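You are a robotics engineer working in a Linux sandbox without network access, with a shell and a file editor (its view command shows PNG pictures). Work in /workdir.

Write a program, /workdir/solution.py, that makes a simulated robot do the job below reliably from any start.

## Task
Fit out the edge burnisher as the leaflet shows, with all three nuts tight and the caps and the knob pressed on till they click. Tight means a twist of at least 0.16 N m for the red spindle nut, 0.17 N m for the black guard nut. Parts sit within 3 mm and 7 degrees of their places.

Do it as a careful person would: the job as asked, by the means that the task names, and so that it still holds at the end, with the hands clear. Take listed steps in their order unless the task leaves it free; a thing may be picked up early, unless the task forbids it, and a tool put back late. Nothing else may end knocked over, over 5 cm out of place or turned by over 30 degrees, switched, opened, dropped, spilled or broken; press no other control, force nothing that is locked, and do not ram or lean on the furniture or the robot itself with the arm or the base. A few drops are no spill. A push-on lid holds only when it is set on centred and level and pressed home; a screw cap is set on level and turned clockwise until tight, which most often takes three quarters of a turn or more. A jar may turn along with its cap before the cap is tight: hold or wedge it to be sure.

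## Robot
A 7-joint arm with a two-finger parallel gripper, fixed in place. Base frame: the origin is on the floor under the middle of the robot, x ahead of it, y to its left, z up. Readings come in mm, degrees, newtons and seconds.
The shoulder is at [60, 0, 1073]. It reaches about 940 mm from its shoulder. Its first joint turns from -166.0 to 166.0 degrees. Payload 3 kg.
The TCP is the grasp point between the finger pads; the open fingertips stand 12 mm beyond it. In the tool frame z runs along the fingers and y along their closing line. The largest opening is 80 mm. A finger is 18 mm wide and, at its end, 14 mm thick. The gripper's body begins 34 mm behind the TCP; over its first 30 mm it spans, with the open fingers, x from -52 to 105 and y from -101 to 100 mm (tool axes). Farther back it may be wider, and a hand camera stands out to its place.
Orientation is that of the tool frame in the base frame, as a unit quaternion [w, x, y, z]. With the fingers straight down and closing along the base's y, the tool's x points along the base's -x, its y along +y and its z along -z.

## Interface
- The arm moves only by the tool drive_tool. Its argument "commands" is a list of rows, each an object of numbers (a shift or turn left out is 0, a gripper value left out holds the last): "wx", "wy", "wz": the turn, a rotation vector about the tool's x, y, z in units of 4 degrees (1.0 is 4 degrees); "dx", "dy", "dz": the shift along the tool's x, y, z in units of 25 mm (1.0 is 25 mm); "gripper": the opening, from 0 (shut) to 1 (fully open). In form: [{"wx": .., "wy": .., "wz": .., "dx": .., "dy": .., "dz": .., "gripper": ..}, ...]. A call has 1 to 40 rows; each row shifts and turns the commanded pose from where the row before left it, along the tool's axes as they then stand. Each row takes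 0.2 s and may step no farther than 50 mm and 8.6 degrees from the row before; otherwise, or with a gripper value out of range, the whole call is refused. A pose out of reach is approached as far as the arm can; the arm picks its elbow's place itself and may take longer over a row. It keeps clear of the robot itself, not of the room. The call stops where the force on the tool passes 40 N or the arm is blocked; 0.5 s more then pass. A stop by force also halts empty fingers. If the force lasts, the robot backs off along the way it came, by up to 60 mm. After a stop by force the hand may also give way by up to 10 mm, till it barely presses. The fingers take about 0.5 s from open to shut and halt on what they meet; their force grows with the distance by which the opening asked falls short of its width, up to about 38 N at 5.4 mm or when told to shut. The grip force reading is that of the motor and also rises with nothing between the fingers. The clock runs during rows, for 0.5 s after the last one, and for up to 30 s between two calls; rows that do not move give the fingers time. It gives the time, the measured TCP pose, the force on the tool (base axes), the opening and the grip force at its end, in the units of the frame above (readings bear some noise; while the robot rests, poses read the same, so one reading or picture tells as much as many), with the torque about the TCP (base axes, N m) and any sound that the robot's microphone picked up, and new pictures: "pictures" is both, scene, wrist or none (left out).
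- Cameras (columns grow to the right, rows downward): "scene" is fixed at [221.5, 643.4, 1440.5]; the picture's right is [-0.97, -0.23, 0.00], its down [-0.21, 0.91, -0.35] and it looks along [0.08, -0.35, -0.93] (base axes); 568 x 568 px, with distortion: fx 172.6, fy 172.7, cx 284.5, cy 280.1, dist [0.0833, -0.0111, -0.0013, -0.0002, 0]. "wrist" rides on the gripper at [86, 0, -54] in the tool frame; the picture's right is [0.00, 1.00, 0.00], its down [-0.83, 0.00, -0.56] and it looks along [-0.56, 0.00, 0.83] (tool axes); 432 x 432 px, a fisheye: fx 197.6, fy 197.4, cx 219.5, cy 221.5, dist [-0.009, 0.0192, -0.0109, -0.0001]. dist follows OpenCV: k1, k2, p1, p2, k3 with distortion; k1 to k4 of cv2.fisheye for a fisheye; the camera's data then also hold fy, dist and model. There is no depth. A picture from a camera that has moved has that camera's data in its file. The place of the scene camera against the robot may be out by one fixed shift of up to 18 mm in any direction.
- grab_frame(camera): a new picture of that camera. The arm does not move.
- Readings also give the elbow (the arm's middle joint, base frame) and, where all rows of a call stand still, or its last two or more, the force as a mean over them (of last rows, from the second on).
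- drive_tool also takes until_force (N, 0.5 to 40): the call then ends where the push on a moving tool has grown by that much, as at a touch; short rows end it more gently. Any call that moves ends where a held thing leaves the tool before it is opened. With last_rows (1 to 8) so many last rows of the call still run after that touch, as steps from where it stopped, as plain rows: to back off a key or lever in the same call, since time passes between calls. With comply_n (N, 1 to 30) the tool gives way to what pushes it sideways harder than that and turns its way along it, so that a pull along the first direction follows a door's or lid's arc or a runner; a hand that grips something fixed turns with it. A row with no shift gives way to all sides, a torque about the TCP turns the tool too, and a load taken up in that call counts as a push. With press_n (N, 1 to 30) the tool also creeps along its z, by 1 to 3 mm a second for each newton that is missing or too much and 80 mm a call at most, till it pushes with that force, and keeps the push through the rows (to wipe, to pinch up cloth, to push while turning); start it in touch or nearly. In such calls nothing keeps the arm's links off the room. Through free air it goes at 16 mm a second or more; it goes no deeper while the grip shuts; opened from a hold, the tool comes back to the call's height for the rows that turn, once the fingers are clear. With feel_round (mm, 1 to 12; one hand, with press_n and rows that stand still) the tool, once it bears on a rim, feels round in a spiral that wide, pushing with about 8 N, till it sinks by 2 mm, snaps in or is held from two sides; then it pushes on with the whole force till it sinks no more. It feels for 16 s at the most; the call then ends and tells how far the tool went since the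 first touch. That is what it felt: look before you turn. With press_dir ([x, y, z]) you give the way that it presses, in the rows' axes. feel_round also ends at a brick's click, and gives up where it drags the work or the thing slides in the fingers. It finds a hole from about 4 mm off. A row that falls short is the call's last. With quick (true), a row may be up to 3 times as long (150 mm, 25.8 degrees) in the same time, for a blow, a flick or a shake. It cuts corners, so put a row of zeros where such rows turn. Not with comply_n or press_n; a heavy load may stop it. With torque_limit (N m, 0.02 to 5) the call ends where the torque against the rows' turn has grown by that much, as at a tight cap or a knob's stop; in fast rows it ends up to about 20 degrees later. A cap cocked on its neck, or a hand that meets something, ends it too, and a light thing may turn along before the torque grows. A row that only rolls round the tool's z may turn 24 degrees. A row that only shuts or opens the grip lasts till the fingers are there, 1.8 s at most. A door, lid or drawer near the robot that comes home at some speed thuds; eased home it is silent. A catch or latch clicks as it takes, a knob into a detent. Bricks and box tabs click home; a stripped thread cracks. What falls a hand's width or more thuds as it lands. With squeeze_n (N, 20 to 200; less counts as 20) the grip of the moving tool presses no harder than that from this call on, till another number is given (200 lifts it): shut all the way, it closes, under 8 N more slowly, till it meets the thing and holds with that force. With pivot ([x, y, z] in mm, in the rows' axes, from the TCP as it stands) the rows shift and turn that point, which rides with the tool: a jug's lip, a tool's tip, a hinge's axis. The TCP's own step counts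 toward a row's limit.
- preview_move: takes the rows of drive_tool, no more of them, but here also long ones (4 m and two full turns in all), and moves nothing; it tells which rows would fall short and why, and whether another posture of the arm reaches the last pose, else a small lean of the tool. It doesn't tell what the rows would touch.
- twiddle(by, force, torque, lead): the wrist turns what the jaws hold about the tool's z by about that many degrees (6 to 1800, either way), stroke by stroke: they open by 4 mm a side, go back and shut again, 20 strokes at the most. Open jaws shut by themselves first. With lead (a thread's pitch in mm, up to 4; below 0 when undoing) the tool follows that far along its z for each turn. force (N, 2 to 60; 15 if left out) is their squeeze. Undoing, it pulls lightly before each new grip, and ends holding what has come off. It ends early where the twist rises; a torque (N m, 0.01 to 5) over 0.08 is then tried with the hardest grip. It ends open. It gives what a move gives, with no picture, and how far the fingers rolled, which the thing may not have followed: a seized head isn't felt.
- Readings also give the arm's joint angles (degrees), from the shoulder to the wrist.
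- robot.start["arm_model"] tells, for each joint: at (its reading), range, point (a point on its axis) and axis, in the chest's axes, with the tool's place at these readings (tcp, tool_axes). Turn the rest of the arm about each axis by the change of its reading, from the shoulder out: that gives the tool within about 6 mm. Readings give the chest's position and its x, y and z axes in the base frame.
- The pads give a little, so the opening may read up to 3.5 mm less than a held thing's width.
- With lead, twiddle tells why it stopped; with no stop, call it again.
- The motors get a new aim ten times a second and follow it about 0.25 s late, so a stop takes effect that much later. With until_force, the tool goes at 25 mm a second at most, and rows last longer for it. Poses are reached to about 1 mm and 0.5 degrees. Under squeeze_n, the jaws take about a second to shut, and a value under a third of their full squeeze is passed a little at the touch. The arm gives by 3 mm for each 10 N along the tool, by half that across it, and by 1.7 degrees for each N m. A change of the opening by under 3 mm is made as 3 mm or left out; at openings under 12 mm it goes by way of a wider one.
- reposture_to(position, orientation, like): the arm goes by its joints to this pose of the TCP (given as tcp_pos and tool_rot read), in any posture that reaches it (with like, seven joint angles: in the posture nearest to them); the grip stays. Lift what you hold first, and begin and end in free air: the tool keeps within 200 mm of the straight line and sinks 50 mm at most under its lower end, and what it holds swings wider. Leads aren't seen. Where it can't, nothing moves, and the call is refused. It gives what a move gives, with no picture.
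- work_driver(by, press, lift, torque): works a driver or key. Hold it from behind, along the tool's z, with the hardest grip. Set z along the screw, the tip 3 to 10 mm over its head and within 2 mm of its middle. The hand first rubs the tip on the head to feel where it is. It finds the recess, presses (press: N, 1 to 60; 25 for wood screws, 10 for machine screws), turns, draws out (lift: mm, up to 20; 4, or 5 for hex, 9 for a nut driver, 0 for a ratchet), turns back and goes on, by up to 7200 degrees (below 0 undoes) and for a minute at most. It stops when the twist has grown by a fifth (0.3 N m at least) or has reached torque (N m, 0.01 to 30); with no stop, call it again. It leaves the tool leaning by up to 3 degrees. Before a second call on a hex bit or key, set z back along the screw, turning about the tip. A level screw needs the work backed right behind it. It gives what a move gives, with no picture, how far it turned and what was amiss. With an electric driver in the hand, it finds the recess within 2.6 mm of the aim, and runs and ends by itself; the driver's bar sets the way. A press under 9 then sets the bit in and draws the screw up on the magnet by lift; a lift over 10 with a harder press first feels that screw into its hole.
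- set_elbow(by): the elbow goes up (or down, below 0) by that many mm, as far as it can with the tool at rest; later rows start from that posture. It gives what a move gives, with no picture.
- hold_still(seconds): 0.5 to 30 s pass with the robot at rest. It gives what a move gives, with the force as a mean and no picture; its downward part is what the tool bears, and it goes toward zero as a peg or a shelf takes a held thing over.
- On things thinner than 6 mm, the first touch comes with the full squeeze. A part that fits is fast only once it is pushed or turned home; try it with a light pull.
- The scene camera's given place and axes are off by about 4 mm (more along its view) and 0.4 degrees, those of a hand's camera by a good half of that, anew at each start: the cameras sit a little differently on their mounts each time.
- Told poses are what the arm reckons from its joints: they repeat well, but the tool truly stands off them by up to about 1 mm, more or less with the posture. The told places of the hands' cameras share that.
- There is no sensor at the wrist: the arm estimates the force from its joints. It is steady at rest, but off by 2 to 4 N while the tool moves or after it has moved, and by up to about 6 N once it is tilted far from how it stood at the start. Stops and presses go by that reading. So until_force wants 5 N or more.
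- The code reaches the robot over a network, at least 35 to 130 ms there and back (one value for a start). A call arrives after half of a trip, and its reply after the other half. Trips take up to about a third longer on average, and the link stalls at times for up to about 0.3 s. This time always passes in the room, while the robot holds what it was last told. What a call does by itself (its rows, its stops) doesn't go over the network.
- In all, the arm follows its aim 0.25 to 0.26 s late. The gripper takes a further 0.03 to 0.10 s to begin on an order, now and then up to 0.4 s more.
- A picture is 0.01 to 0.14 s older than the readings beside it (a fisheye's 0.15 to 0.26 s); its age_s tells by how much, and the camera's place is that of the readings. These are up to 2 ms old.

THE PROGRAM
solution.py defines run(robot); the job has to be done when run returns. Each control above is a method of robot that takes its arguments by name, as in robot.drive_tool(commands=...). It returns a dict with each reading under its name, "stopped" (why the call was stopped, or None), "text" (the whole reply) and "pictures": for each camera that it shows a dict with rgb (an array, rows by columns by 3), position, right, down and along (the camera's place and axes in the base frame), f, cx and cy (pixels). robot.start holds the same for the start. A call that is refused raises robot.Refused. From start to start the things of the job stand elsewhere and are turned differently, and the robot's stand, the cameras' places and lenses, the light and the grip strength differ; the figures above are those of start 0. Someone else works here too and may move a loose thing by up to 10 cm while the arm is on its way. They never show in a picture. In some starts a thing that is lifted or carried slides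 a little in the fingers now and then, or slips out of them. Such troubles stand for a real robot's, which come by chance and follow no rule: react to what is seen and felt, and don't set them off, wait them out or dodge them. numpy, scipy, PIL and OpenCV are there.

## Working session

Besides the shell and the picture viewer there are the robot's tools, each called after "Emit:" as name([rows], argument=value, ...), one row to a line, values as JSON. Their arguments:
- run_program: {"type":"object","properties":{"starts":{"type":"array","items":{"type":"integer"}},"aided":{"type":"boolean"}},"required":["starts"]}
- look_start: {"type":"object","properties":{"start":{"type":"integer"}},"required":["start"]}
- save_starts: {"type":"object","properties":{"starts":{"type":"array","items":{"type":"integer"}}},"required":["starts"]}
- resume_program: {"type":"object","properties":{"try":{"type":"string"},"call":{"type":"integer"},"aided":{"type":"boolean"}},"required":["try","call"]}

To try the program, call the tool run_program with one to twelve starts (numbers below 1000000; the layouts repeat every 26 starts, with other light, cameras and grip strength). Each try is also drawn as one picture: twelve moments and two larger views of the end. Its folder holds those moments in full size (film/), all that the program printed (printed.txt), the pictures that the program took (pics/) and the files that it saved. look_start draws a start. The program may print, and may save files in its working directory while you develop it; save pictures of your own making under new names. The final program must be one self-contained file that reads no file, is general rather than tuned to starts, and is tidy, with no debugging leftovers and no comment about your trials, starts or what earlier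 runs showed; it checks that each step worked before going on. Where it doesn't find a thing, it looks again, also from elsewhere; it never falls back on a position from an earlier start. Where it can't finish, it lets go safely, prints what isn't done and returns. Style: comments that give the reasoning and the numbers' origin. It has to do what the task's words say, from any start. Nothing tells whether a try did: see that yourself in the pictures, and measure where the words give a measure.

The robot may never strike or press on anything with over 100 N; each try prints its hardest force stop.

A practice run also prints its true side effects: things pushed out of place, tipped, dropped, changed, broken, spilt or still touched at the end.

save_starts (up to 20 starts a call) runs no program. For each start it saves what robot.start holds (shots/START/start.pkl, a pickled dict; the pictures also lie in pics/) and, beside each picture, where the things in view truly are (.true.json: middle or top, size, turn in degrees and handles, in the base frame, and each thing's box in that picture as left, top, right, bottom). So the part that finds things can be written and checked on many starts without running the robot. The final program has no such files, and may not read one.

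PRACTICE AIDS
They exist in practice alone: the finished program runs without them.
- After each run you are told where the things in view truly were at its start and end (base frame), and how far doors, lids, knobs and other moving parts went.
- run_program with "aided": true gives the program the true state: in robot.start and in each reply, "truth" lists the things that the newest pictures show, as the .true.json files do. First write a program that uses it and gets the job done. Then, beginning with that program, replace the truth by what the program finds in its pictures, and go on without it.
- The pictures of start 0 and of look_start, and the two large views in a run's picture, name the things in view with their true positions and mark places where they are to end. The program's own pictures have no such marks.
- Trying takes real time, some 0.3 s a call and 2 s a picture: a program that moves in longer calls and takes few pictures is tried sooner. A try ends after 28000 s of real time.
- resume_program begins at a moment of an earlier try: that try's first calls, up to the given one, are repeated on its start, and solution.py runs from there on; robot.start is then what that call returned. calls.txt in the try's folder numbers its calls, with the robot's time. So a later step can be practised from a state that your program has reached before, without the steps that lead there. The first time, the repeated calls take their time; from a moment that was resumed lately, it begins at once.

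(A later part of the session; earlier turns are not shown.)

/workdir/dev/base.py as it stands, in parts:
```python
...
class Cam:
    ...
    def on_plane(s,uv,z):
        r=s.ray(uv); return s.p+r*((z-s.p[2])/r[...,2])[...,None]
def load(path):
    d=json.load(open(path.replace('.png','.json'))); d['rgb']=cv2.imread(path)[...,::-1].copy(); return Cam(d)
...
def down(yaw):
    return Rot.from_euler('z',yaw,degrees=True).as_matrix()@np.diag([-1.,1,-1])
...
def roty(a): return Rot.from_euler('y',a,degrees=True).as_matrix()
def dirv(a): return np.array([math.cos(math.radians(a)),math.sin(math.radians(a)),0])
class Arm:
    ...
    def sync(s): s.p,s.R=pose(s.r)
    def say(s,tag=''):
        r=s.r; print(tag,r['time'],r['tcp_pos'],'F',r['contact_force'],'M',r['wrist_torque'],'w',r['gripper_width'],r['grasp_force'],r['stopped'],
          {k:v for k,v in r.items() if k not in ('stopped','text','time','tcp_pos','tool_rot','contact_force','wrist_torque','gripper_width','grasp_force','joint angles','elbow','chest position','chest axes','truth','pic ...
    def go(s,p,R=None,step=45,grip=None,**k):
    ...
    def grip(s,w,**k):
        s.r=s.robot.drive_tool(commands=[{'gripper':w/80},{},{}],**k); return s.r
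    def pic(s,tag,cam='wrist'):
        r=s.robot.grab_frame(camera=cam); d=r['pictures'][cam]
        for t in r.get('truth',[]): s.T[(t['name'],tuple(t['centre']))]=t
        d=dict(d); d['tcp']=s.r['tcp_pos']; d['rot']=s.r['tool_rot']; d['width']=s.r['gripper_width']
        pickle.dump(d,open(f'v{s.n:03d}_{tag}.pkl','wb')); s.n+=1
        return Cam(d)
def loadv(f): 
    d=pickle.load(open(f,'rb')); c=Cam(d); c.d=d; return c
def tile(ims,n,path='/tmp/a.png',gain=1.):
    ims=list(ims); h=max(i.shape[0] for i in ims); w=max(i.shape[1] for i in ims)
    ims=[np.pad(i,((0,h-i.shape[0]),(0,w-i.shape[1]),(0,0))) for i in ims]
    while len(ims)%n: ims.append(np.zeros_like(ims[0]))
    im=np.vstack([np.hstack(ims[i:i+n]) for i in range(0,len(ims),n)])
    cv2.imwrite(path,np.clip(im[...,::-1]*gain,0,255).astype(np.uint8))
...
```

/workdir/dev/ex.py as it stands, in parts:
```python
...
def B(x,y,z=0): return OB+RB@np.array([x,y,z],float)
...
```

Emit:
run_program(starts=[0])

```text
start 0: the program ran to its end; ended at 238 s after 274 calls; force stops 0; side effects: eb nut is still touched; picture: runs/009_start0/film.png
truly, at the start (base frame, mm): steel drive collar middle [521.0, 209.0, 745.0], turned -31.0 degrees; white felt wheel middle [315.0, 477.0, 748.0], turned 31.0 degrees; brass wheel spacer middle [150.0, 783.0, 745.0], turned -28.0 degrees; dark wide-groove wheel middle [400.0, 409.0, 751.0], turned 95.0 degrees; pale three-groove wheel middle [213.0, 500.0, 751.0], turned -117.0 degrees; black top flange middle [380.0, 313.0, 744.0], turned 64.0 degrees; grey dust pan middle [442.0, 687.0, 757.0], turned -47.0 degrees; yellow guard middle [776.0, 376.0, 786.0], turned -41.0 degrees; steel guide axle middle [867.0, 169.0, 773.0],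 turned -64.0 degrees; white guide spool middle [634.0, 589.0, 756.0], turned -153.0 degrees; steel guide axle middle [642.0, 18.0, 773.0], turned -50.0 degrees; white guide spool middle [595.0, 252.0, 756.0], turned -173.0 degrees; brass wax socket middle [708.0, 20.0, 758.0], turned 76.0 degrees; orange wax stick middle [672.0, 188.0, 766.0], turned 105.0 degrees; red spindle nut middle [300.0, 573.0, 747.0], turned 13.0 degrees; black guard nut middle [864.0, 77.0, 747.0], turned -113.0 degrees
truly, at the end (base frame, mm): white felt wheel middle [532.0, 462.0, 818.0], turned 23.0 degrees; dark wide-groove wheel middle [533.0, 462.0, 847.0], turned 90.0 degrees; pale three-groove wheel middle [533.0, 462.0, 869.0], turned -115.0 degrees; black top flange middle [532.0, 461.0, 884.0], turned 66.0 degrees; grey dust pan middle [442.0, 687.0, 757.0], turned -47.0 degrees; yellow guard middle [776.0, 376.0, 786.0], turned -41.0 degrees; steel guide axle middle [867.0, 169.0, 773.0], turned -64.0 degrees; white guide spool middle [634.0, 589.0, 756.0], turned -153.0 degrees; white guide spool middle [595.0, 252.0, 756.0], turned -173.0 degrees; orange wax stick middle [672.0, 188.0, 766.0], turned 105.0 degrees; red spindle nut middle [532.0, 462.0, 905.0], turned 13.0 degrees; blue axle cap middle [410.0, 276.0, 746.0], turned 175.0 degrees; black guard nut middle [840.0, 210.0, 747.0], turned -20.0 degrees; grey speed knob middle [473.0, 318.0, 748.0], turned -159.0 degrees; axle block middle [714.0, 269.0, 753.0], turned -45.0 degrees; leaflet middle [796.0, 670.0, 873.0], turned -51.0 degrees
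.9 [532.2, 461.1, 900.2] F [-0.3, -0.5, 0.0] M [-0.02, 0.06, 0.05] w 45.9 37.5 stopped in row 2: the force on the tool changed by as much as was asked; the commanded pose now lies on the row's line, as far along as the tool got {'stopped in row 2': "the force on the tool changed by as much as was asked; the commanded pose now lies on the row's line, as far along as the tool got"}
open 175.3 [532.0, 461.1, 901.3] F [0.5, 0.1, 0.2] M [-0.01, 0.13, 0.04] w 56.0 0.0 None {}
up 176.3 [532.0, 461.3, 950.5] F [0.3, 1.6, -1.1] M [-0.23, -0.02, -0.04] w 56.0 0.0 None {}
n 71 mad 0.264 {'x': 379.27, 'y': 312.3}
down 184.4 [379.3, 312.2, 754.0] F [0.8, 1.7, 0.6] M [-0.23, 0.03, 0.04] w 47.9 0.1 None {}
grip flange 185.7 [378.8, 311.7, 753.7] F [1.1, 2.0, 0.1] M [-0.28, 0.13, 0.03] w 31.0 38.7 None {}
over flange 199.5 [532.1, 461.2, 926.2] F [1.8, 0.4, 1.4] M [0.04, 0.07, -0.01] w 31.0 38.3 None {}
put flange 201.4 [532.3, 461.2, 901.9] F [0.7, 0.0, 1.1] M [-0.08, 0.17, -0.11] w 31.0 38.5 stopped in row 2: the force on the tool changed by as much as was asked; the commanded pose now lies on the row's line, as far along as the tool got {'stopped in row 2': "the force on the tool changed by as much as was asked; the commanded pose now lies on the row's line, as far along as the tool got"}
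open 202.7 [532.4, 461.1, 901.8] F [1.2, 0.4, 0.4] M [-0.07, 0.18, -0.12] w 41.9 0.0 None {}
up 203.6 [532.0, 461.0, 950.6] F [0.4, 0.7, 0.2] M [-0.02, 0.11, -0.12] w 41.9 0.1 None {}
n 69 mad 0.319 {'x': 299.81, 'y': 572.57}
down 221.2 [299.8, 572.3, 764.1] F [0.4, 1.7, 1.3] M [-0.3, 0.02, -0.03] w 44.8 0.1 stopped in row 1: the force on the tool changed by as much as was asked; the commanded pose now lies on the row's line, as far along as the tool got {'stopped in row 1': "the force on the tool changed by as much as was asked; the commanded pose now lies on the row's line, as far along as the tool got"}
grip red 222.5 [299.9, 572.1, 764.1] F [0.8, 1.2, 1.0] M [-0.24, 0.1, -0.03] w 28.6 38.1 None {}
over red 236.3 [532.2, 461.7, 926.5] F [0.9, 1.3, -0.4] M [-0.13, 0.13, -0.03] w 28.6 38.8 None {}
put red 237.6 [532.3, 461.1, 921.6] F [0.9, -0.4, 0.2] M [-0.03, 0.13, 0.09] w 28.6 38.2 stopped in row 2: the force on the tool changed by as much as was asked; the commanded pose now lies on the row's line, as far along as the tool got {'stopped in row 2': "the force on the tool changed by as much as was asked; the commanded pose now lies on the row's line, as far along as the tool got"}
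```

```bash
cd /workdir; sed -i "s/r\['grasp_force'\],r\['stopped'\],/r['grasp_force'],(r['stopped'] or '')[:60],/; s/{k:v for k,v in r.items() if k not in (/{k:v for k,v in r.items() if not k.startswith('stopped in') and k not in (/" dev/base.py; grep -v -E "^(n |open|up)" runs/009_start0/printed.txt | sed -E 's/stopped in row ([0-9]+): the force on the tool changed[^{]*/TOUCH /; s/\{.stopped in row[^}]*\}//' | cut -c1-200
python3 -c "
import sys,glob; sys.path.insert(0,'dev')
from base import *
fs=[f for f in sorted(glob.glob('runs/009_start0/v*.pkl')) if any(k in f for k in ('collar_','felt_','flange_','red_'))]
print([f[-16:] for f in fs])
tile([cv2.resize(loadv(f).rgb[130:360,105:335],None,fx=1.6,fy=1.6,interpolation=cv2.INTER_CUBIC) for f in fs],4,gain=1.6)
"
```

```text
down 19.5 [520.5, 208.0, 753.8] F [0.7, 0.6, 2.0] M [0.06, 0.09, 0.03] w 50.9 0.1 None {}
grip collar 20.9 [520.4, 207.9, 753.5] F [0.4, 0.3, 1.6] M [0.09, -0.03, 0.0] w 34.9 37.9 None {}
over collar 28.6 [532.8, 461.7, 925.4] F [0.2, 0.3, -1.0] M [-0.06, -0.03, -0.04] w 34.9 38.2 None {}
put collar 30.5 [533.1, 461.9, 900.8] F [0.4, 0.5, 0.3] M [-0.25, 0.13, 0.09] w 34.9 37.9 TOUCH 
down 44.2 [314.3, 476.5, 754.4] F [0.6, 1.2, 0.1] M [-0.16, 0.05, 0.08] w 71.8 0.1 None {}
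grip felt 45.5 [314.3, 476.3, 754.3] F [0.6, 1.3, 0.3] M [-0.18, 0.04, 0.08] w 54.7 38.2 None {}
over felt 60.6 [532.4, 461.8, 926.0] F [2.3, 1.0, -0.8] M [-0.16, 0.25, -0.02] w 54.7 38.3 None {}
put felt 62.6 [532.7, 462.1, 901.8] F [0.4, 0.3, 2.3] M [-0.09, -0.03, 0.03] w 54.7 37.7 TOUCH 
down 81.9 [149.6, 781.6, 753.7] F [1.4, -0.2, 1.1] M [-0.07, 0.1, 0.0] w 39.8 0.0 None {}
grip spacer 83.3 [149.4, 781.5, 753.4] F [1.4, -0.2, 1.0] M [-0.06, 0.1, 0.02] w 22.1 38.0 None {}
over spacer 98.3 [533.0, 462.3, 925.4] F [2.2, -0.4, 1.1] M [0.04, 0.29, 0.02] w 22.0 38.7 None {}
put spacer 100.2 [532.2, 461.6, 903.9] F [3.1, -0.6, 2.3] M [-0.06, 0.32, 0.05] w 22.0 38.3 TOUCH 
down 118.5 [398.1, 407.8, 754.0] F [0.2, 0.6, 2.2] M [-0.13, -0.05, 0.06] w 68.9 0.0 None {}
grip dark 119.8 [398.0, 407.8, 753.9] F [0.4, 0.5, 2.3] M [-0.12, -0.04, 0.04] w 53.8 37.9 None {}
over dark 133.5 [532.1, 461.8, 925.7] F [2.0, 2.0, -1.5] M [-0.24, 0.24, 0.01] w 53.8 37.8 None {}
put dark 135.5 [532.1, 461.6, 901.2] F [-0.1, 1.2, 1.2] M [-0.2, 0.2, 0.03] w 53.8 38.5 TOUCH 
down 154.7 [211.6, 499.5, 753.3] F [1.1, 0.3, 0.8] M [-0.08, 0.2, 0.17] w 62.8 0.0 None {}
grip pale 156.1 [211.6, 499.5, 753.4] F [1.1, 0.4, 0.8] M [-0.07, 0.22, 0.18] w 45.9 37.8 None {}
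over pale 172.0 [532.1, 461.5, 925.7] F [0.0, 1.6, 0.3] M [-0.22, 0.05, -0.04] w 45.9 37.7 None {}
put pale 173.9 [532.2, 461.1, 900.2] F [-0.3, -0.5, 0.0] M [-0.02, 0.06, 0.05] w 45.9 37.5 TOUCH 
down 184.4 [379.3, 312.2, 754.0] F [0.8, 1.7, 0.6] M [-0.23, 0.03, 0.04] w 47.9 0.1 None {}
grip flange 185.7 [378.8, 311.7, 753.7] F [1.1, 2.0, 0.1] M [-0.28, 0.13, 0.03] w 31.0 38.7 None {}
over flange 199.5 [532.1, 461.2, 926.2] F [1.8, 0.4, 1.4] M [0.04, 0.07, -0.01] w 31.0 38.3 None {}
put flange 201.4 [532.3, 461.2, 901.9] F [0.7, 0.0, 1.1] M [-0.08, 0.17, -0.11] w 31.0 38.5 TOUCH 
down 221.2 [299.8, 572.3, 764.1] F [0.4, 1.7, 1.3] M [-0.3, 0.02, -0.03] w 44.8 0.1 TOUCH 
grip red 222.5 [299.9, 572.1, 764.1] F [0.8, 1.2, 1.0] M [-0.24, 0.1, -0.03] w 28.6 38.1 None {}
over red 236.3 [532.2, 461.7, 926.5] F [0.9, 1.3, -0.4] M [-0.13, 0.13, -0.03] w 28.6 38.8 None {}
put red 237.6 [532.3, 461.1, 921.6] F [0.9, -0.4, 0.2] M [-0.03, 0.13, 0.09] w 28.6 38.2 TOUCH 
['_collar_held.pkl', '_collar_over.pkl', '03_collar_in.pkl', '_collar_done.pkl', '06_felt_held.pkl', '07_felt_over.pkl', 'v008_felt_in.pkl', '09_felt_done.pkl', '_flange_held.pkl', '_flange_over.pkl', '28_flange_in.pkl', '_flange_done.pkl', '031_red_held.pkl', '032_red_over.pkl', '/v033_red_in.pkl']
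```

View /tmp/a.png

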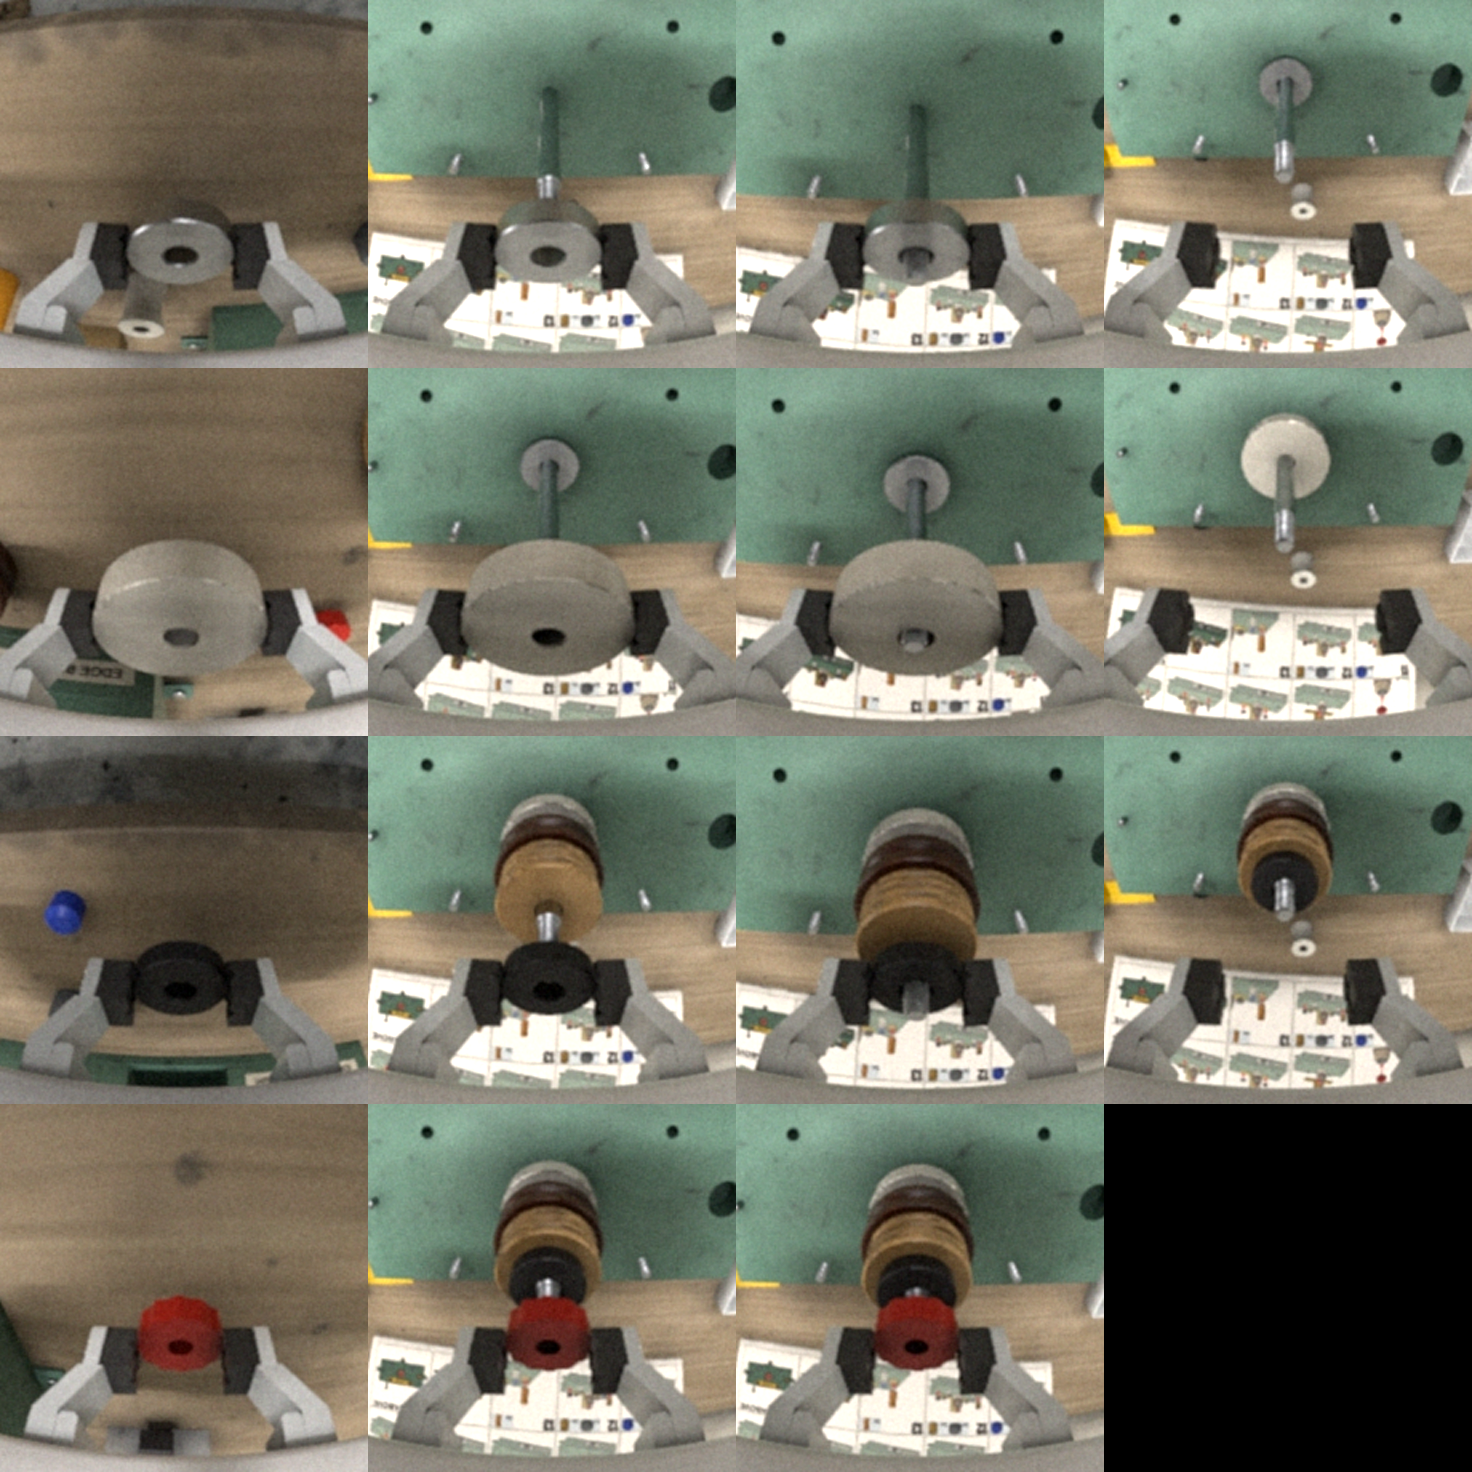

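```bash
cd /workdir; cat > solution.py <<'EOF'
import sys; sys.path.insert(0,'/workdir/dev')
from ex import *
def run(robot):
    a=Arm(robot); S=B(0,2.5); R=down(45); a.say()
    # plain turning under a light press, to read the pitch and the torque
    for i in range(4):
        a.r=robot.drive_tool(commands=[{'wz':15/4}]*2 if i<3 else [{'wz':10/4}],press_n=4,torque_limit=.2); a.say('turn')
    for i in range(3):
        a.r=robot.twiddle(by=720,force=20,torque=.25,lead=2); a.say('tw'); print(a.r['text'].split('\n')[9:])
        a.pic('tw')
        if 'tight' in a.r['text'] or 'twist' in a.r['text']: break
    a.sync(); a.go(a.p+Z*40); a.pic('up')
EOF
```

```text
(no output)
```

Emit:
resume_program(try="009_start0", call=273)

```text
start 0: the program ran to its end; ended at 399 s after 12 calls; force stops 0; side effects: none; picture: runs/010_start0/film.png
truly, at the start (base frame, mm): steel drive collar middle [521.0, 209.0, 745.0], turned -31.0 degrees; white felt wheel middle [315.0, 477.0, 748.0], turned 31.0 degrees; brass wheel spacer middle [150.0, 783.0, 745.0], turned -28.0 degrees; dark wide-groove wheel middle [400.0, 409.0, 751.0], turned 95.0 degrees; pale three-groove wheel middle [213.0, 500.0, 751.0], turned -117.0 degrees; black top flange middle [380.0, 313.0, 744.0], turned 64.0 degrees; grey dust pan middle [442.0, 687.0, 757.0], turned -47.0 degrees; yellow guard middle [776.0, 376.0, 786.0], turned -41.0 degrees; steel guide axle middle [867.0, 169.0, 773.0], turned -64.0 degrees; white guide spool middle [634.0, 589.0, 756.0], turned -153.0 degrees; steel guide axle middle [642.0, 18.0, 773.0], turned -50.0 degrees; white guide spool middle [595.0, 252.0, 756.0], turned -173.0 degrees; brass wax socket middle [708.0, 20.0,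 758.0], turned 76.0 degrees; orange wax stick middle [672.0, 188.0, 766.0], turned 105.0 degrees; red spindle nut middle [300.0, 573.0, 747.0], turned 13.0 degrees; black guard nut middle [864.0, 77.0, 747.0], turned -113.0 degrees
truly, at the end (base frame, mm): white felt wheel middle [532.0, 462.0, 818.0], turned 23.0 degrees; dark wide-groove wheel middle [533.0, 462.0, 847.0], turned 90.0 degrees; pale three-groove wheel middle [533.0, 462.0, 869.0], turned -115.0 degrees; black top flange middle [532.0, 461.0, 884.0], turned 66.0 degrees; grey dust pan middle [442.0, 687.0, 757.0], turned -47.0 degrees; yellow guard middle [776.0, 376.0, 786.0], turned -41.0 degrees; steel guide axle middle [867.0, 169.0, 773.0], turned -64.0 degrees; white guide spool middle [634.0, 589.0, 756.0], turned -153.0 degrees; white guide spool middle [595.0, 252.0, 756.0], turned -173.0 degrees; orange wax stick middle [672.0, 188.0, 766.0], turned 105.0 degrees; red spindle nut middle [532.0, 462.0, 897.0], turned 18.0 degrees; blue axle cap middle [410.0, 276.0, 746.0], turned 175.0 degrees; black guard nut middle [840.0, 210.0, 747.0], turned -20.0 degrees; grey speed knob middle [473.0, 318.0, 748.0], turned -159.0 degrees; axle block middle [714.0, 269.0, 753.0], turned -45.0 degrees; leaflet middle [796.0, 670.0, 873.0], turned -51.0 degrees
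 237.6 [532.2, 461.1, 921.6] F [0.9, -0.4, 0.2] M [-0.03, 0.13, 0.09] w 28.6 38.1 stopped in row 2: the force on the tool changed by as much a {'arm_model': {'at': [8.15, -49.9, 35.58, 141.94, 26.67, 82.86, 29.37], 'range': [[-164.0, 164.0], [-99.0, 99.0], [-164.0, 164.0], [6.0, 174.0], [-164.0, 164.0], [-33.0, 179.0], [-209.0, 119.0]], 'point': [[60.0, 0.0, 0.0], [60.0, 0.0, 0.0], [-179.3, -34.3, 203.5], [-143.3, 19.4, 254.9], [178.7, 242.8, 280.5], [178.7, 242.8, 280.5], [255.4, 286.0, 173.6]], 'axis': [[0.0, 0.0, 1.0], [-0.1418, 0.9899, 0.0], [-0.7572, -0.1085, 0.6441], [-0.4864, 0.7519, -0.4451], [0.865, 0.4863, -0.1237], [-0.49, 0.8717, 0.0003], [0.0003, 0.0006, -1.0]], 'slides': [False, False, False, False, False, False, False], 'tcp': [255.5, 286.1, 73.6], 'tool_axes': [[-1.0, 0.0005, -0.0003], [0.0005, 1.0, 0.0006], [0.0003, 0.0006, -1.0]]}}
turn 238.5 [532.1, 461.4, 921.4] F [-4.4, -0.6, 5.9] M [-0.13, 0.07, 0.02] w 28.6 37.9  {}
turn 239.5 [532.0, 461.8, 921.0] F [-2.2, -1.6, 2.3] M [-0.02, 0.14, 0.02] w 28.6 37.8  {}
turn 240.5 [532.1, 462.0, 920.9] F [0.2, 2.1, 6.4] M [0.0, 0.01, 0.06] w 28.6 38.0  {}
turn 241.2 [532.1, 462.0, 920.9] F [-0.3, 3.0, 3.6] M [-0.14, 0.13, 0.04] w 28.6 38.2  {}
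tw 289.3 [532.5, 461.8, 918.9] F [1.3, 1.3, 0.5] M [-0.11, 0.17, 0.07] w 44.8 0.1  {'fingers rolled': 720.0, 'strokes': 5}
['elbow: [203.9, 176.0, 1307.0]', 'chest position: [0.1, -0.1, 1073.0]', 'chest axes: [[1.0, 0.0, 0.0], [0.0, 1.0, 0.0], [0.0, 0.0, 1.0]]', 'fingers rolled: 720.0', 'strokes: 5']
tw 339.5 [532.2, 461.9, 917.3] F [1.0, 1.0, 0.4] M [-0.03, 0.14, -0.09] w 44.8 0.0  {'fingers rolled': 720.0, 'strokes': 5}
['elbow: [204.1, 177.1, 1307.0]', 'chest position: [0.1, -0.1, 1073.0]', 'chest axes: [[1.0, 0.0, 0.0], [0.0, 1.0, 0.0], [0.0, 0.0, 1.0]]', 'fingers rolled: 720.0', 'strokes: 5']
tw 397.9 [532.9, 461.7, 915.1] F [1.8, 1.8, 1.2] M [-0.19, 0.19, -0.03] w 45.4 0.0 the twist at the wrist rose to the torque asked for {'fingers rolled': 623.0, 'strokes': 6}
['elbow: [230.1, 152.9, 1307.0]', 'chest position: [0.1, -0.1, 1073.0]', 'chest axes: [[1.0, 0.0, 0.0], [0.0, 1.0, 0.0], [0.0, 0.0, 1.0]]', 'fingers rolled: 623.0', 'strokes: 6', 'stopped: the twist at the wrist rose to the torque asked for']
```

```bash
cd /workdir; sed -i "s/'truth','pictures','mean force'/'truth','arm_model','pictures','mean force'/" dev/base.py; cat > solution.py <<'EOF'
import sys; sys.path.insert(0,'/workdir/dev')
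from ex import *
def run(robot):
    a=Arm(robot); S=B(0,2.5); R=down(45); print(a.r['joint angles'])
    a.go(S+Z*130,down(90)); a.go(S+Z*104); a.grip(0); a.say()
    for i in range(40):
        a.r=robot.drive_tool(commands=[{'wz':3/4},{},{}]); print(i*3+3,a.r['wrist_torque'][2],a.r['gripper_width'],a.r['joint angles'][6],a.r['stopped'],a.r.get('sound'),[l for l in a.r['text'].split('\n') if 'sound' in l or 'hear' in l])
    a.grip(50); a.sync(); a.go(a.p+Z*40); a.pic('up')
EOF
```

```text
(no output)
```

Emit:
resume_program(try="010_start0", call=284)

```text
start 0: the program ran to its end; ended at 451 s after 46 calls; force stops 0; side effects: none; picture: runs/011_start0/film.png
truly, at the start (base frame, mm): steel drive collar middle [521.0, 209.0, 745.0], turned -31.0 degrees; white felt wheel middle [315.0, 477.0, 748.0], turned 31.0 degrees; brass wheel spacer middle [150.0, 783.0, 745.0], turned -28.0 degrees; dark wide-groove wheel middle [400.0, 409.0, 751.0], turned 95.0 degrees; pale three-groove wheel middle [213.0, 500.0, 751.0], turned -117.0 degrees; black top flange middle [380.0, 313.0, 744.0], turned 64.0 degrees; grey dust pan middle [442.0, 687.0, 757.0], turned -47.0 degrees; yellow guard middle [776.0, 376.0, 786.0], turned -41.0 degrees; steel guide axle middle [867.0, 169.0, 773.0], turned -64.0 degrees; white guide spool middle [634.0, 589.0, 756.0], turned -153.0 degrees; steel guide axle middle [642.0, 18.0, 773.0], turned -50.0 degrees; white guide spool middle [595.0, 252.0, 756.0], turned -173.0 degrees; brass wax socket middle [708.0, 20.0, 758.0], turned 76.0 degrees; orange wax stick middle [672.0, 188.0, 766.0], turned 105.0 degrees; red spindle nut middle [300.0, 573.0, 747.0], turned 13.0 degrees; black guard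 nut middle [864.0, 77.0, 747.0], turned -113.0 degrees
truly, at the end (base frame, mm): white felt wheel middle [532.0, 462.0, 818.0], turned 23.0 degrees; dark wide-groove wheel middle [533.0, 462.0, 847.0], turned 90.0 degrees; pale three-groove wheel middle [533.0, 462.0, 869.0], turned -115.0 degrees; black top flange middle [532.0, 461.0, 884.0], turned 66.0 degrees; grey dust pan middle [442.0, 687.0, 757.0], turned -47.0 degrees; yellow guard middle [776.0, 376.0, 786.0], turned -41.0 degrees; steel guide axle middle [867.0, 169.0, 773.0], turned -64.0 degrees; white guide spool middle [634.0, 589.0, 756.0], turned -153.0 degrees; steel guide axle middle [642.0, 18.0, 773.0], turned -50.0 degrees; white guide spool middle [595.0, 252.0, 756.0], turned -173.0 degrees; brass wax socket middle [708.0, 20.0, 758.0], turned 76.0 degrees; red spindle nut middle [532.0, 462.0, 897.0], turned 13.0 degrees; blue axle cap middle [410.0, 276.0, 746.0], turned 175.0 degrees; black guard nut middle [864.0, 77.0, 747.0], turned -113.0 degrees; black guard nut middle [840.0, 210.0, 747.0], turned -20.0 degrees; grey speed knob middle [473.0, 318.0, 748.0], turned -159.0 degrees
[40.1, 26.6, 4.8, 99.0, -2.2, 55.2, -15.1]
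 402.4 [532.6, 461.3, 904.5] F [0.0, 1.0, 1.0] M [-0.12, -0.02, 0.0] w 28.6 38.1  {}
3 0.34 28.6 -39.4 None None []
6 0.32 28.6 -36.6 None None []
9 0.53 28.8 -34.2 None None []
12 0.42 29.0 -31.3 None None []
15 0.45 29.2 -28.6 None None []
18 0.2 29.2 -25.7 None None []
21 0.3 29.2 -22.5 None None []
24 0.22 29.0 -20.0 None None []
27 0.07 28.6 -17.0 None None []
30 0.02 28.4 -14.0 None None []
33 0.32 28.4 -11.5 None None []
36 0.51 28.4 -9.1 None None []
39 0.32 28.8 -6.0 None None []
42 0.41 29.0 -3.3 None None []
45 0.32 29.2 -0.5 None None []
48 0.34 29.2 2.5 None None []
51 0.26 29.2 5.5 None None []
54 0.11 29.0 8.4 None None []
57 -0.04 28.6 11.2 None None []
60 0.07 28.4 14.1 None None []
63 0.32 28.4 16.6 None None []
66 0.59 28.4 19.0 None None []
69 0.42 28.8 22.1 None None []
72 0.44 29.0 24.6 None None []
75 0.27 29.2 27.5 None None []
78 0.12 29.2 30.8 None None []
81 0.24 29.2 33.6 None None []
84 0.14 29.0 36.5 None None []
87 0.04 28.6 39.6 None None []
90 0.18 28.4 42.2 None None []
93 0.39 28.4 44.6 None None []
96 0.43 28.4 47.0 None None []
99 0.46 28.8 49.9 None None []
102 0.35 29.0 52.1 None None []
105 0.26 29.2 54.8 None None []
108 0.21 29.2 57.7 None None []
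111 0.13 29.2 60.8 None None []
114 0.2 29.0 63.7 None None []
117 0.04 28.6 66.6 None None []
120 0.05 28.4 69.3 None None []
```

```bash
cd /workdir; tail -3 runs/010_start0/calls.txt
```

```text
283 398.0 s grab_frame
284 398.8 s drive_tool
285 398.8 s grab_frame
```

```bash
cd /workdir; cat > dev/lay.py <<'EOF'
from base import *
def truth(i):
    T={}
    for c in ('scene','wrist'):
        for t in json.load(open(f'/workdir/shots/{i}/pics/000_{c}.true.json'))['things']: T[(t['name'],tuple(t['centre']))]=t
    return list(T.values())
if __name__=='__main__':
  for i in range(20):
    T=truth(i); c=load(f'shots/{i}/pics/000_scene.png')
    im=c.rgb.astype(float); g=((im[...,1]>im[...,0]*1.2)&(im[...,1]>im[...,2]*1.02)&(im[...,1]>50)).astype(np.uint8)
    g=cv2.morphologyEx(g,cv2.MORPH_OPEN,np.ones((5,5))); n,l,st,ce=cv2.connectedComponentsWithStats(g); k=1+np.argmax(st[1:,4])
    P=c.on_plane(np.argwhere(l==k)[:,::-1],790)[:,:2]; (x,y),(w,h),a=cv2.minAreaRect(P.astype(np.float32)); a=a if w>h else a-90
    u=dirv(a); u=u if np.cross(u,[x,y,0])[2]>0 else -u; a=math.degrees(math.atan2(u[1],u[0])); nn=np.cross(Z,u)
    d=sorted((round(math.hypot(t['centre'][0]-60,t['centre'][1])),t['name'].split()[-1]) for t in T)
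    Q=np.array([[(np.array(t['centre'])-[x,y,0])@u,(np.array(t['centre'])-[x,y,0])@nn] for t in T])
    gy=[(t['yaw']-a+180)%360-180 for t in T if 'yellow' in t['name']]+[(t['yaw']-a+180)%360-180 for t in T if t['name'].endswith('pan')]
    print(i,'base',round(x),round(y),round(math.hypot(x-60,y)),'rel',round(a+90-math.degrees(math.atan2(y,x-60))),'near',d[0],'far',d[-3:],'box',Q.min(0).round(),Q.max(0).round(),np.round(gy), set(t['tilt'] for t in T))
EOF
python3 dev/lay.py
```

```text
0 base 535 458 660 rel 0 near (448, 'flange') far [(809, 'guard'), (822, 'spool'), (825, 'axle')] box [-501. -231.] [503. 163.] [ 5. -1.] {0}
1 base 558 229 548 rel -24 near (291, 'stick') far [(780, 'pan'), (851, 'wheel'), (862, 'nut')] box [-539. -218.] [391. 173.] [-38.  77.] {0}
2 base 503 94 453 rel -11 near (262, 'axle') far [(621, 'spool'), (622, 'axle'), (657, 'wheel')] box [-490. -215.] [549. 177.] [ 141. -118.] {0}
3 base 645 96 593 rel -8 near (399, 'spool') far [(760, 'collar'), (840, 'guard'), (874, 'wheel')] box [-471. -208.] [438. 194.] [-164. -175.] {0}
4 base 614 84 561 rel -7 near (404, 'flange') far [(728, 'nut'), (784, 'nut'), (817, 'pan')] box [-402. -230.] [468. 176.] [-99.  15.] {0}
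5 base 501 425 612 rel 1 near (402, 'spool') far [(764, 'pan'), (783, 'guard'), (858, 'wheel')] box [-454. -213.] [426. 144.] [174. 141.] {0}
6 base 359 485 570 rel -14 near (375, 'socket') far [(825, 'wheel'), (831, 'axle'), (858, 'pan')] box [-511. -202.] [500. 272.] [-6. 12.] {0}
7 base 466 469 621 rel -5 near (430, 'socket') far [(779, 'flange'), (800, 'wheel'), (835, 'axle')] box [-474. -211.] [431. 159.] [-151.   88.] {0}
8 base 469 380 558 rel 1 near (395, 'spool') far [(765, 'cap'), (775, 'axle'), (781, 'spacer')] box [-513. -223.] [461. 157.] [-10.  79.] {0}
9 base 568 357 621 rel 8 near (441, 'spacer') far [(793, 'spool'), (797, 'spool'), (884, 'guard')] box [-460. -210.] [479. 145.] [ 96. 159.] {0}
10 base 483 501 655 rel -3 near (456, 'cap') far [(805, 'pan'), (818, 'wheel'), (888, 'guard')] box [-523. -212.] [550. 151.] [140.   5.] {0}
11 base 511 417 614 rel 2 near (431, 'cap') far [(753, 'stick'), (790, 'wheel'), (794, 'wheel')] box [-549. -219.] [423. 149.] [  -4. -159.] {0}
12 base 710 -50 652 rel 5 near (454, 'spool') far [(755, 'pan'), (760, 'nut'), (773, 'axle')] box [-444. -224.] [461. 109.] [  67. -177.] {0}
13 base 496 491 657 rel -3 near (476, 'nut') far [(782, 'axle'), (836, 'wheel'), (889, 'guard')] box [-465. -205.] [453. 207.] [ -94. -136.] {0}
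14 base 556 342 603 rel -34 near (362, 'stick') far [(790, 'spacer'), (796, 'flange'), (857, 'pan')] box [-440. -207.] [447. 127.] [146. -30.] {0}
15 base 430 423 562 rel -5 near (381, 'spool') far [(806, 'spacer'), (823, 'wheel'), (877, 'guard')] box [-368. -181.] [422. 290.] [-2.  1.] {0}
16 base 398 533 631 rel -12 near (445, 'stick') far [(792, 'guard'), (800, 'nut'), (803, 'pan')] box [-371. -214.] [508. 153.] [ -3. -94.] {0}
17 base 496 421 606 rel 1 near (402, 'socket') far [(780, 'flange'), (781, 'pan'), (885, 'spool')] box [-376. -206.] [552. 170.] [-62. -62.] {0}
18 base 521 333 569 rel 9 near (365, 'flange') far [(723, 'stick'), (727, 'socket'), (763, 'cap')] box [-502. -205.] [427. 151.] [-161. -109.] {0}
19 base 361 491 576 rel -18 near (436, 'nut') far [(744, 'axle'), (763, 'axle'), (793, 'wheel')] box [-442. -163.] [427. 210.] [ 11. 141.] {0}
```

```bash
cd /workdir; cat > dev/stroke.py <<'EOF'
from base import *
def boxes(w):
    h=w/2
    L=[(-20,20,-102,102,-100,-34),(-45,45,-102,102,-160,-75),(-53,-20,-17,17,-100,-45),(70,109,-14,14,-90,-49),(20,72,-10,10,-110,-69)]
    for s in (1,-1):
        for a,z0,z1 in ((14.5,-7,12),(26,-34,-7)): L.append((-9.5,9.5,*sorted((s*h,s*(h+a))),z0,z1))
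    L=np.array(L,float); return L[:,0::2],L[:,1::2]
def clear(P,p,R,w):
    lo,hi=boxes(w); q=(P-p)@R; d=np.maximum(lo[:,None]-q,q-hi[:,None]); return (np.linalg.norm(np.maximum(d,0),axis=2)+np.minimum(d.max(2),0)).min()
def cyl(x,y,r,z0,z1):
    a=np.linspace(0,2*np.pi,40); return np.array([[x+r*math.cos(t),y+r*math.sin(t),z] for t in a for z in np.linspace(z0,z1,8)])
def box(x0,x1,y0,y1,z0,z1,s=3): return np.stack(np.meshgrid(*[np.linspace(a,b,int((b-a)/s)+2) for a,b in ((x0,x1),(y0,y1),(z0,z1))]),-1).reshape(-1,3)
P=np.vstack([cyl(0,3,28,10,26),cyl(0,3,27,36,58),cyl(0,3,23,58,80),cyl(0,3,16,80,108),box(-27,27,50,54,0,92),box(24,27,38,54,0,92),box(-27,-24,38,54,0,92),cyl(124,0,3,0,11),box(-150,150,-71,71,0,0,8),cyl(-68,53,12.5,0,24)])
for lean in (0,10,15,20,25,30,40,-15,-20,-25,-30):
    ok=[y for y in range(-180,180,5) if clear(P,np.array([68,53,21.]),down(y)@roty(lean),34)>4]
    runs=[]; 
    for y in ok:
        if runs and y-runs[-1][1]==5: runs[-1][1]=y
        else: runs.append([y,y])
    print(lean,(down(0)@roty(lean))[:,2].round(2),runs)
EOF
python3 dev/stroke.py
```

```text
0 [ 0.  0. -1.] []
10 [-0.17  0.   -0.98] []
15 [-0.26  0.   -0.97] [[-20, -20], [65, 65]]
20 [-0.34  0.   -0.94] [[-25, -25], [65, 70]]
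25 [-0.42  0.   -0.91] [[-25, -25], [60, 75]]
30 [-0.5   0.   -0.87] [[-30, 75]]
40 [-0.64  0.   -0.77] [[-35, 75]]
-15 [ 0.26  0.   -0.97] [[-130, -115]]
-20 [ 0.34  0.   -0.94] [[-180, -165], [-135, -110], [170, 175]]
-25 [ 0.42  0.   -0.91] [[-180, -105], [155, 175]]
-30 [ 0.5   0.   -0.87] [[-180, -105], [150, 175]]
```

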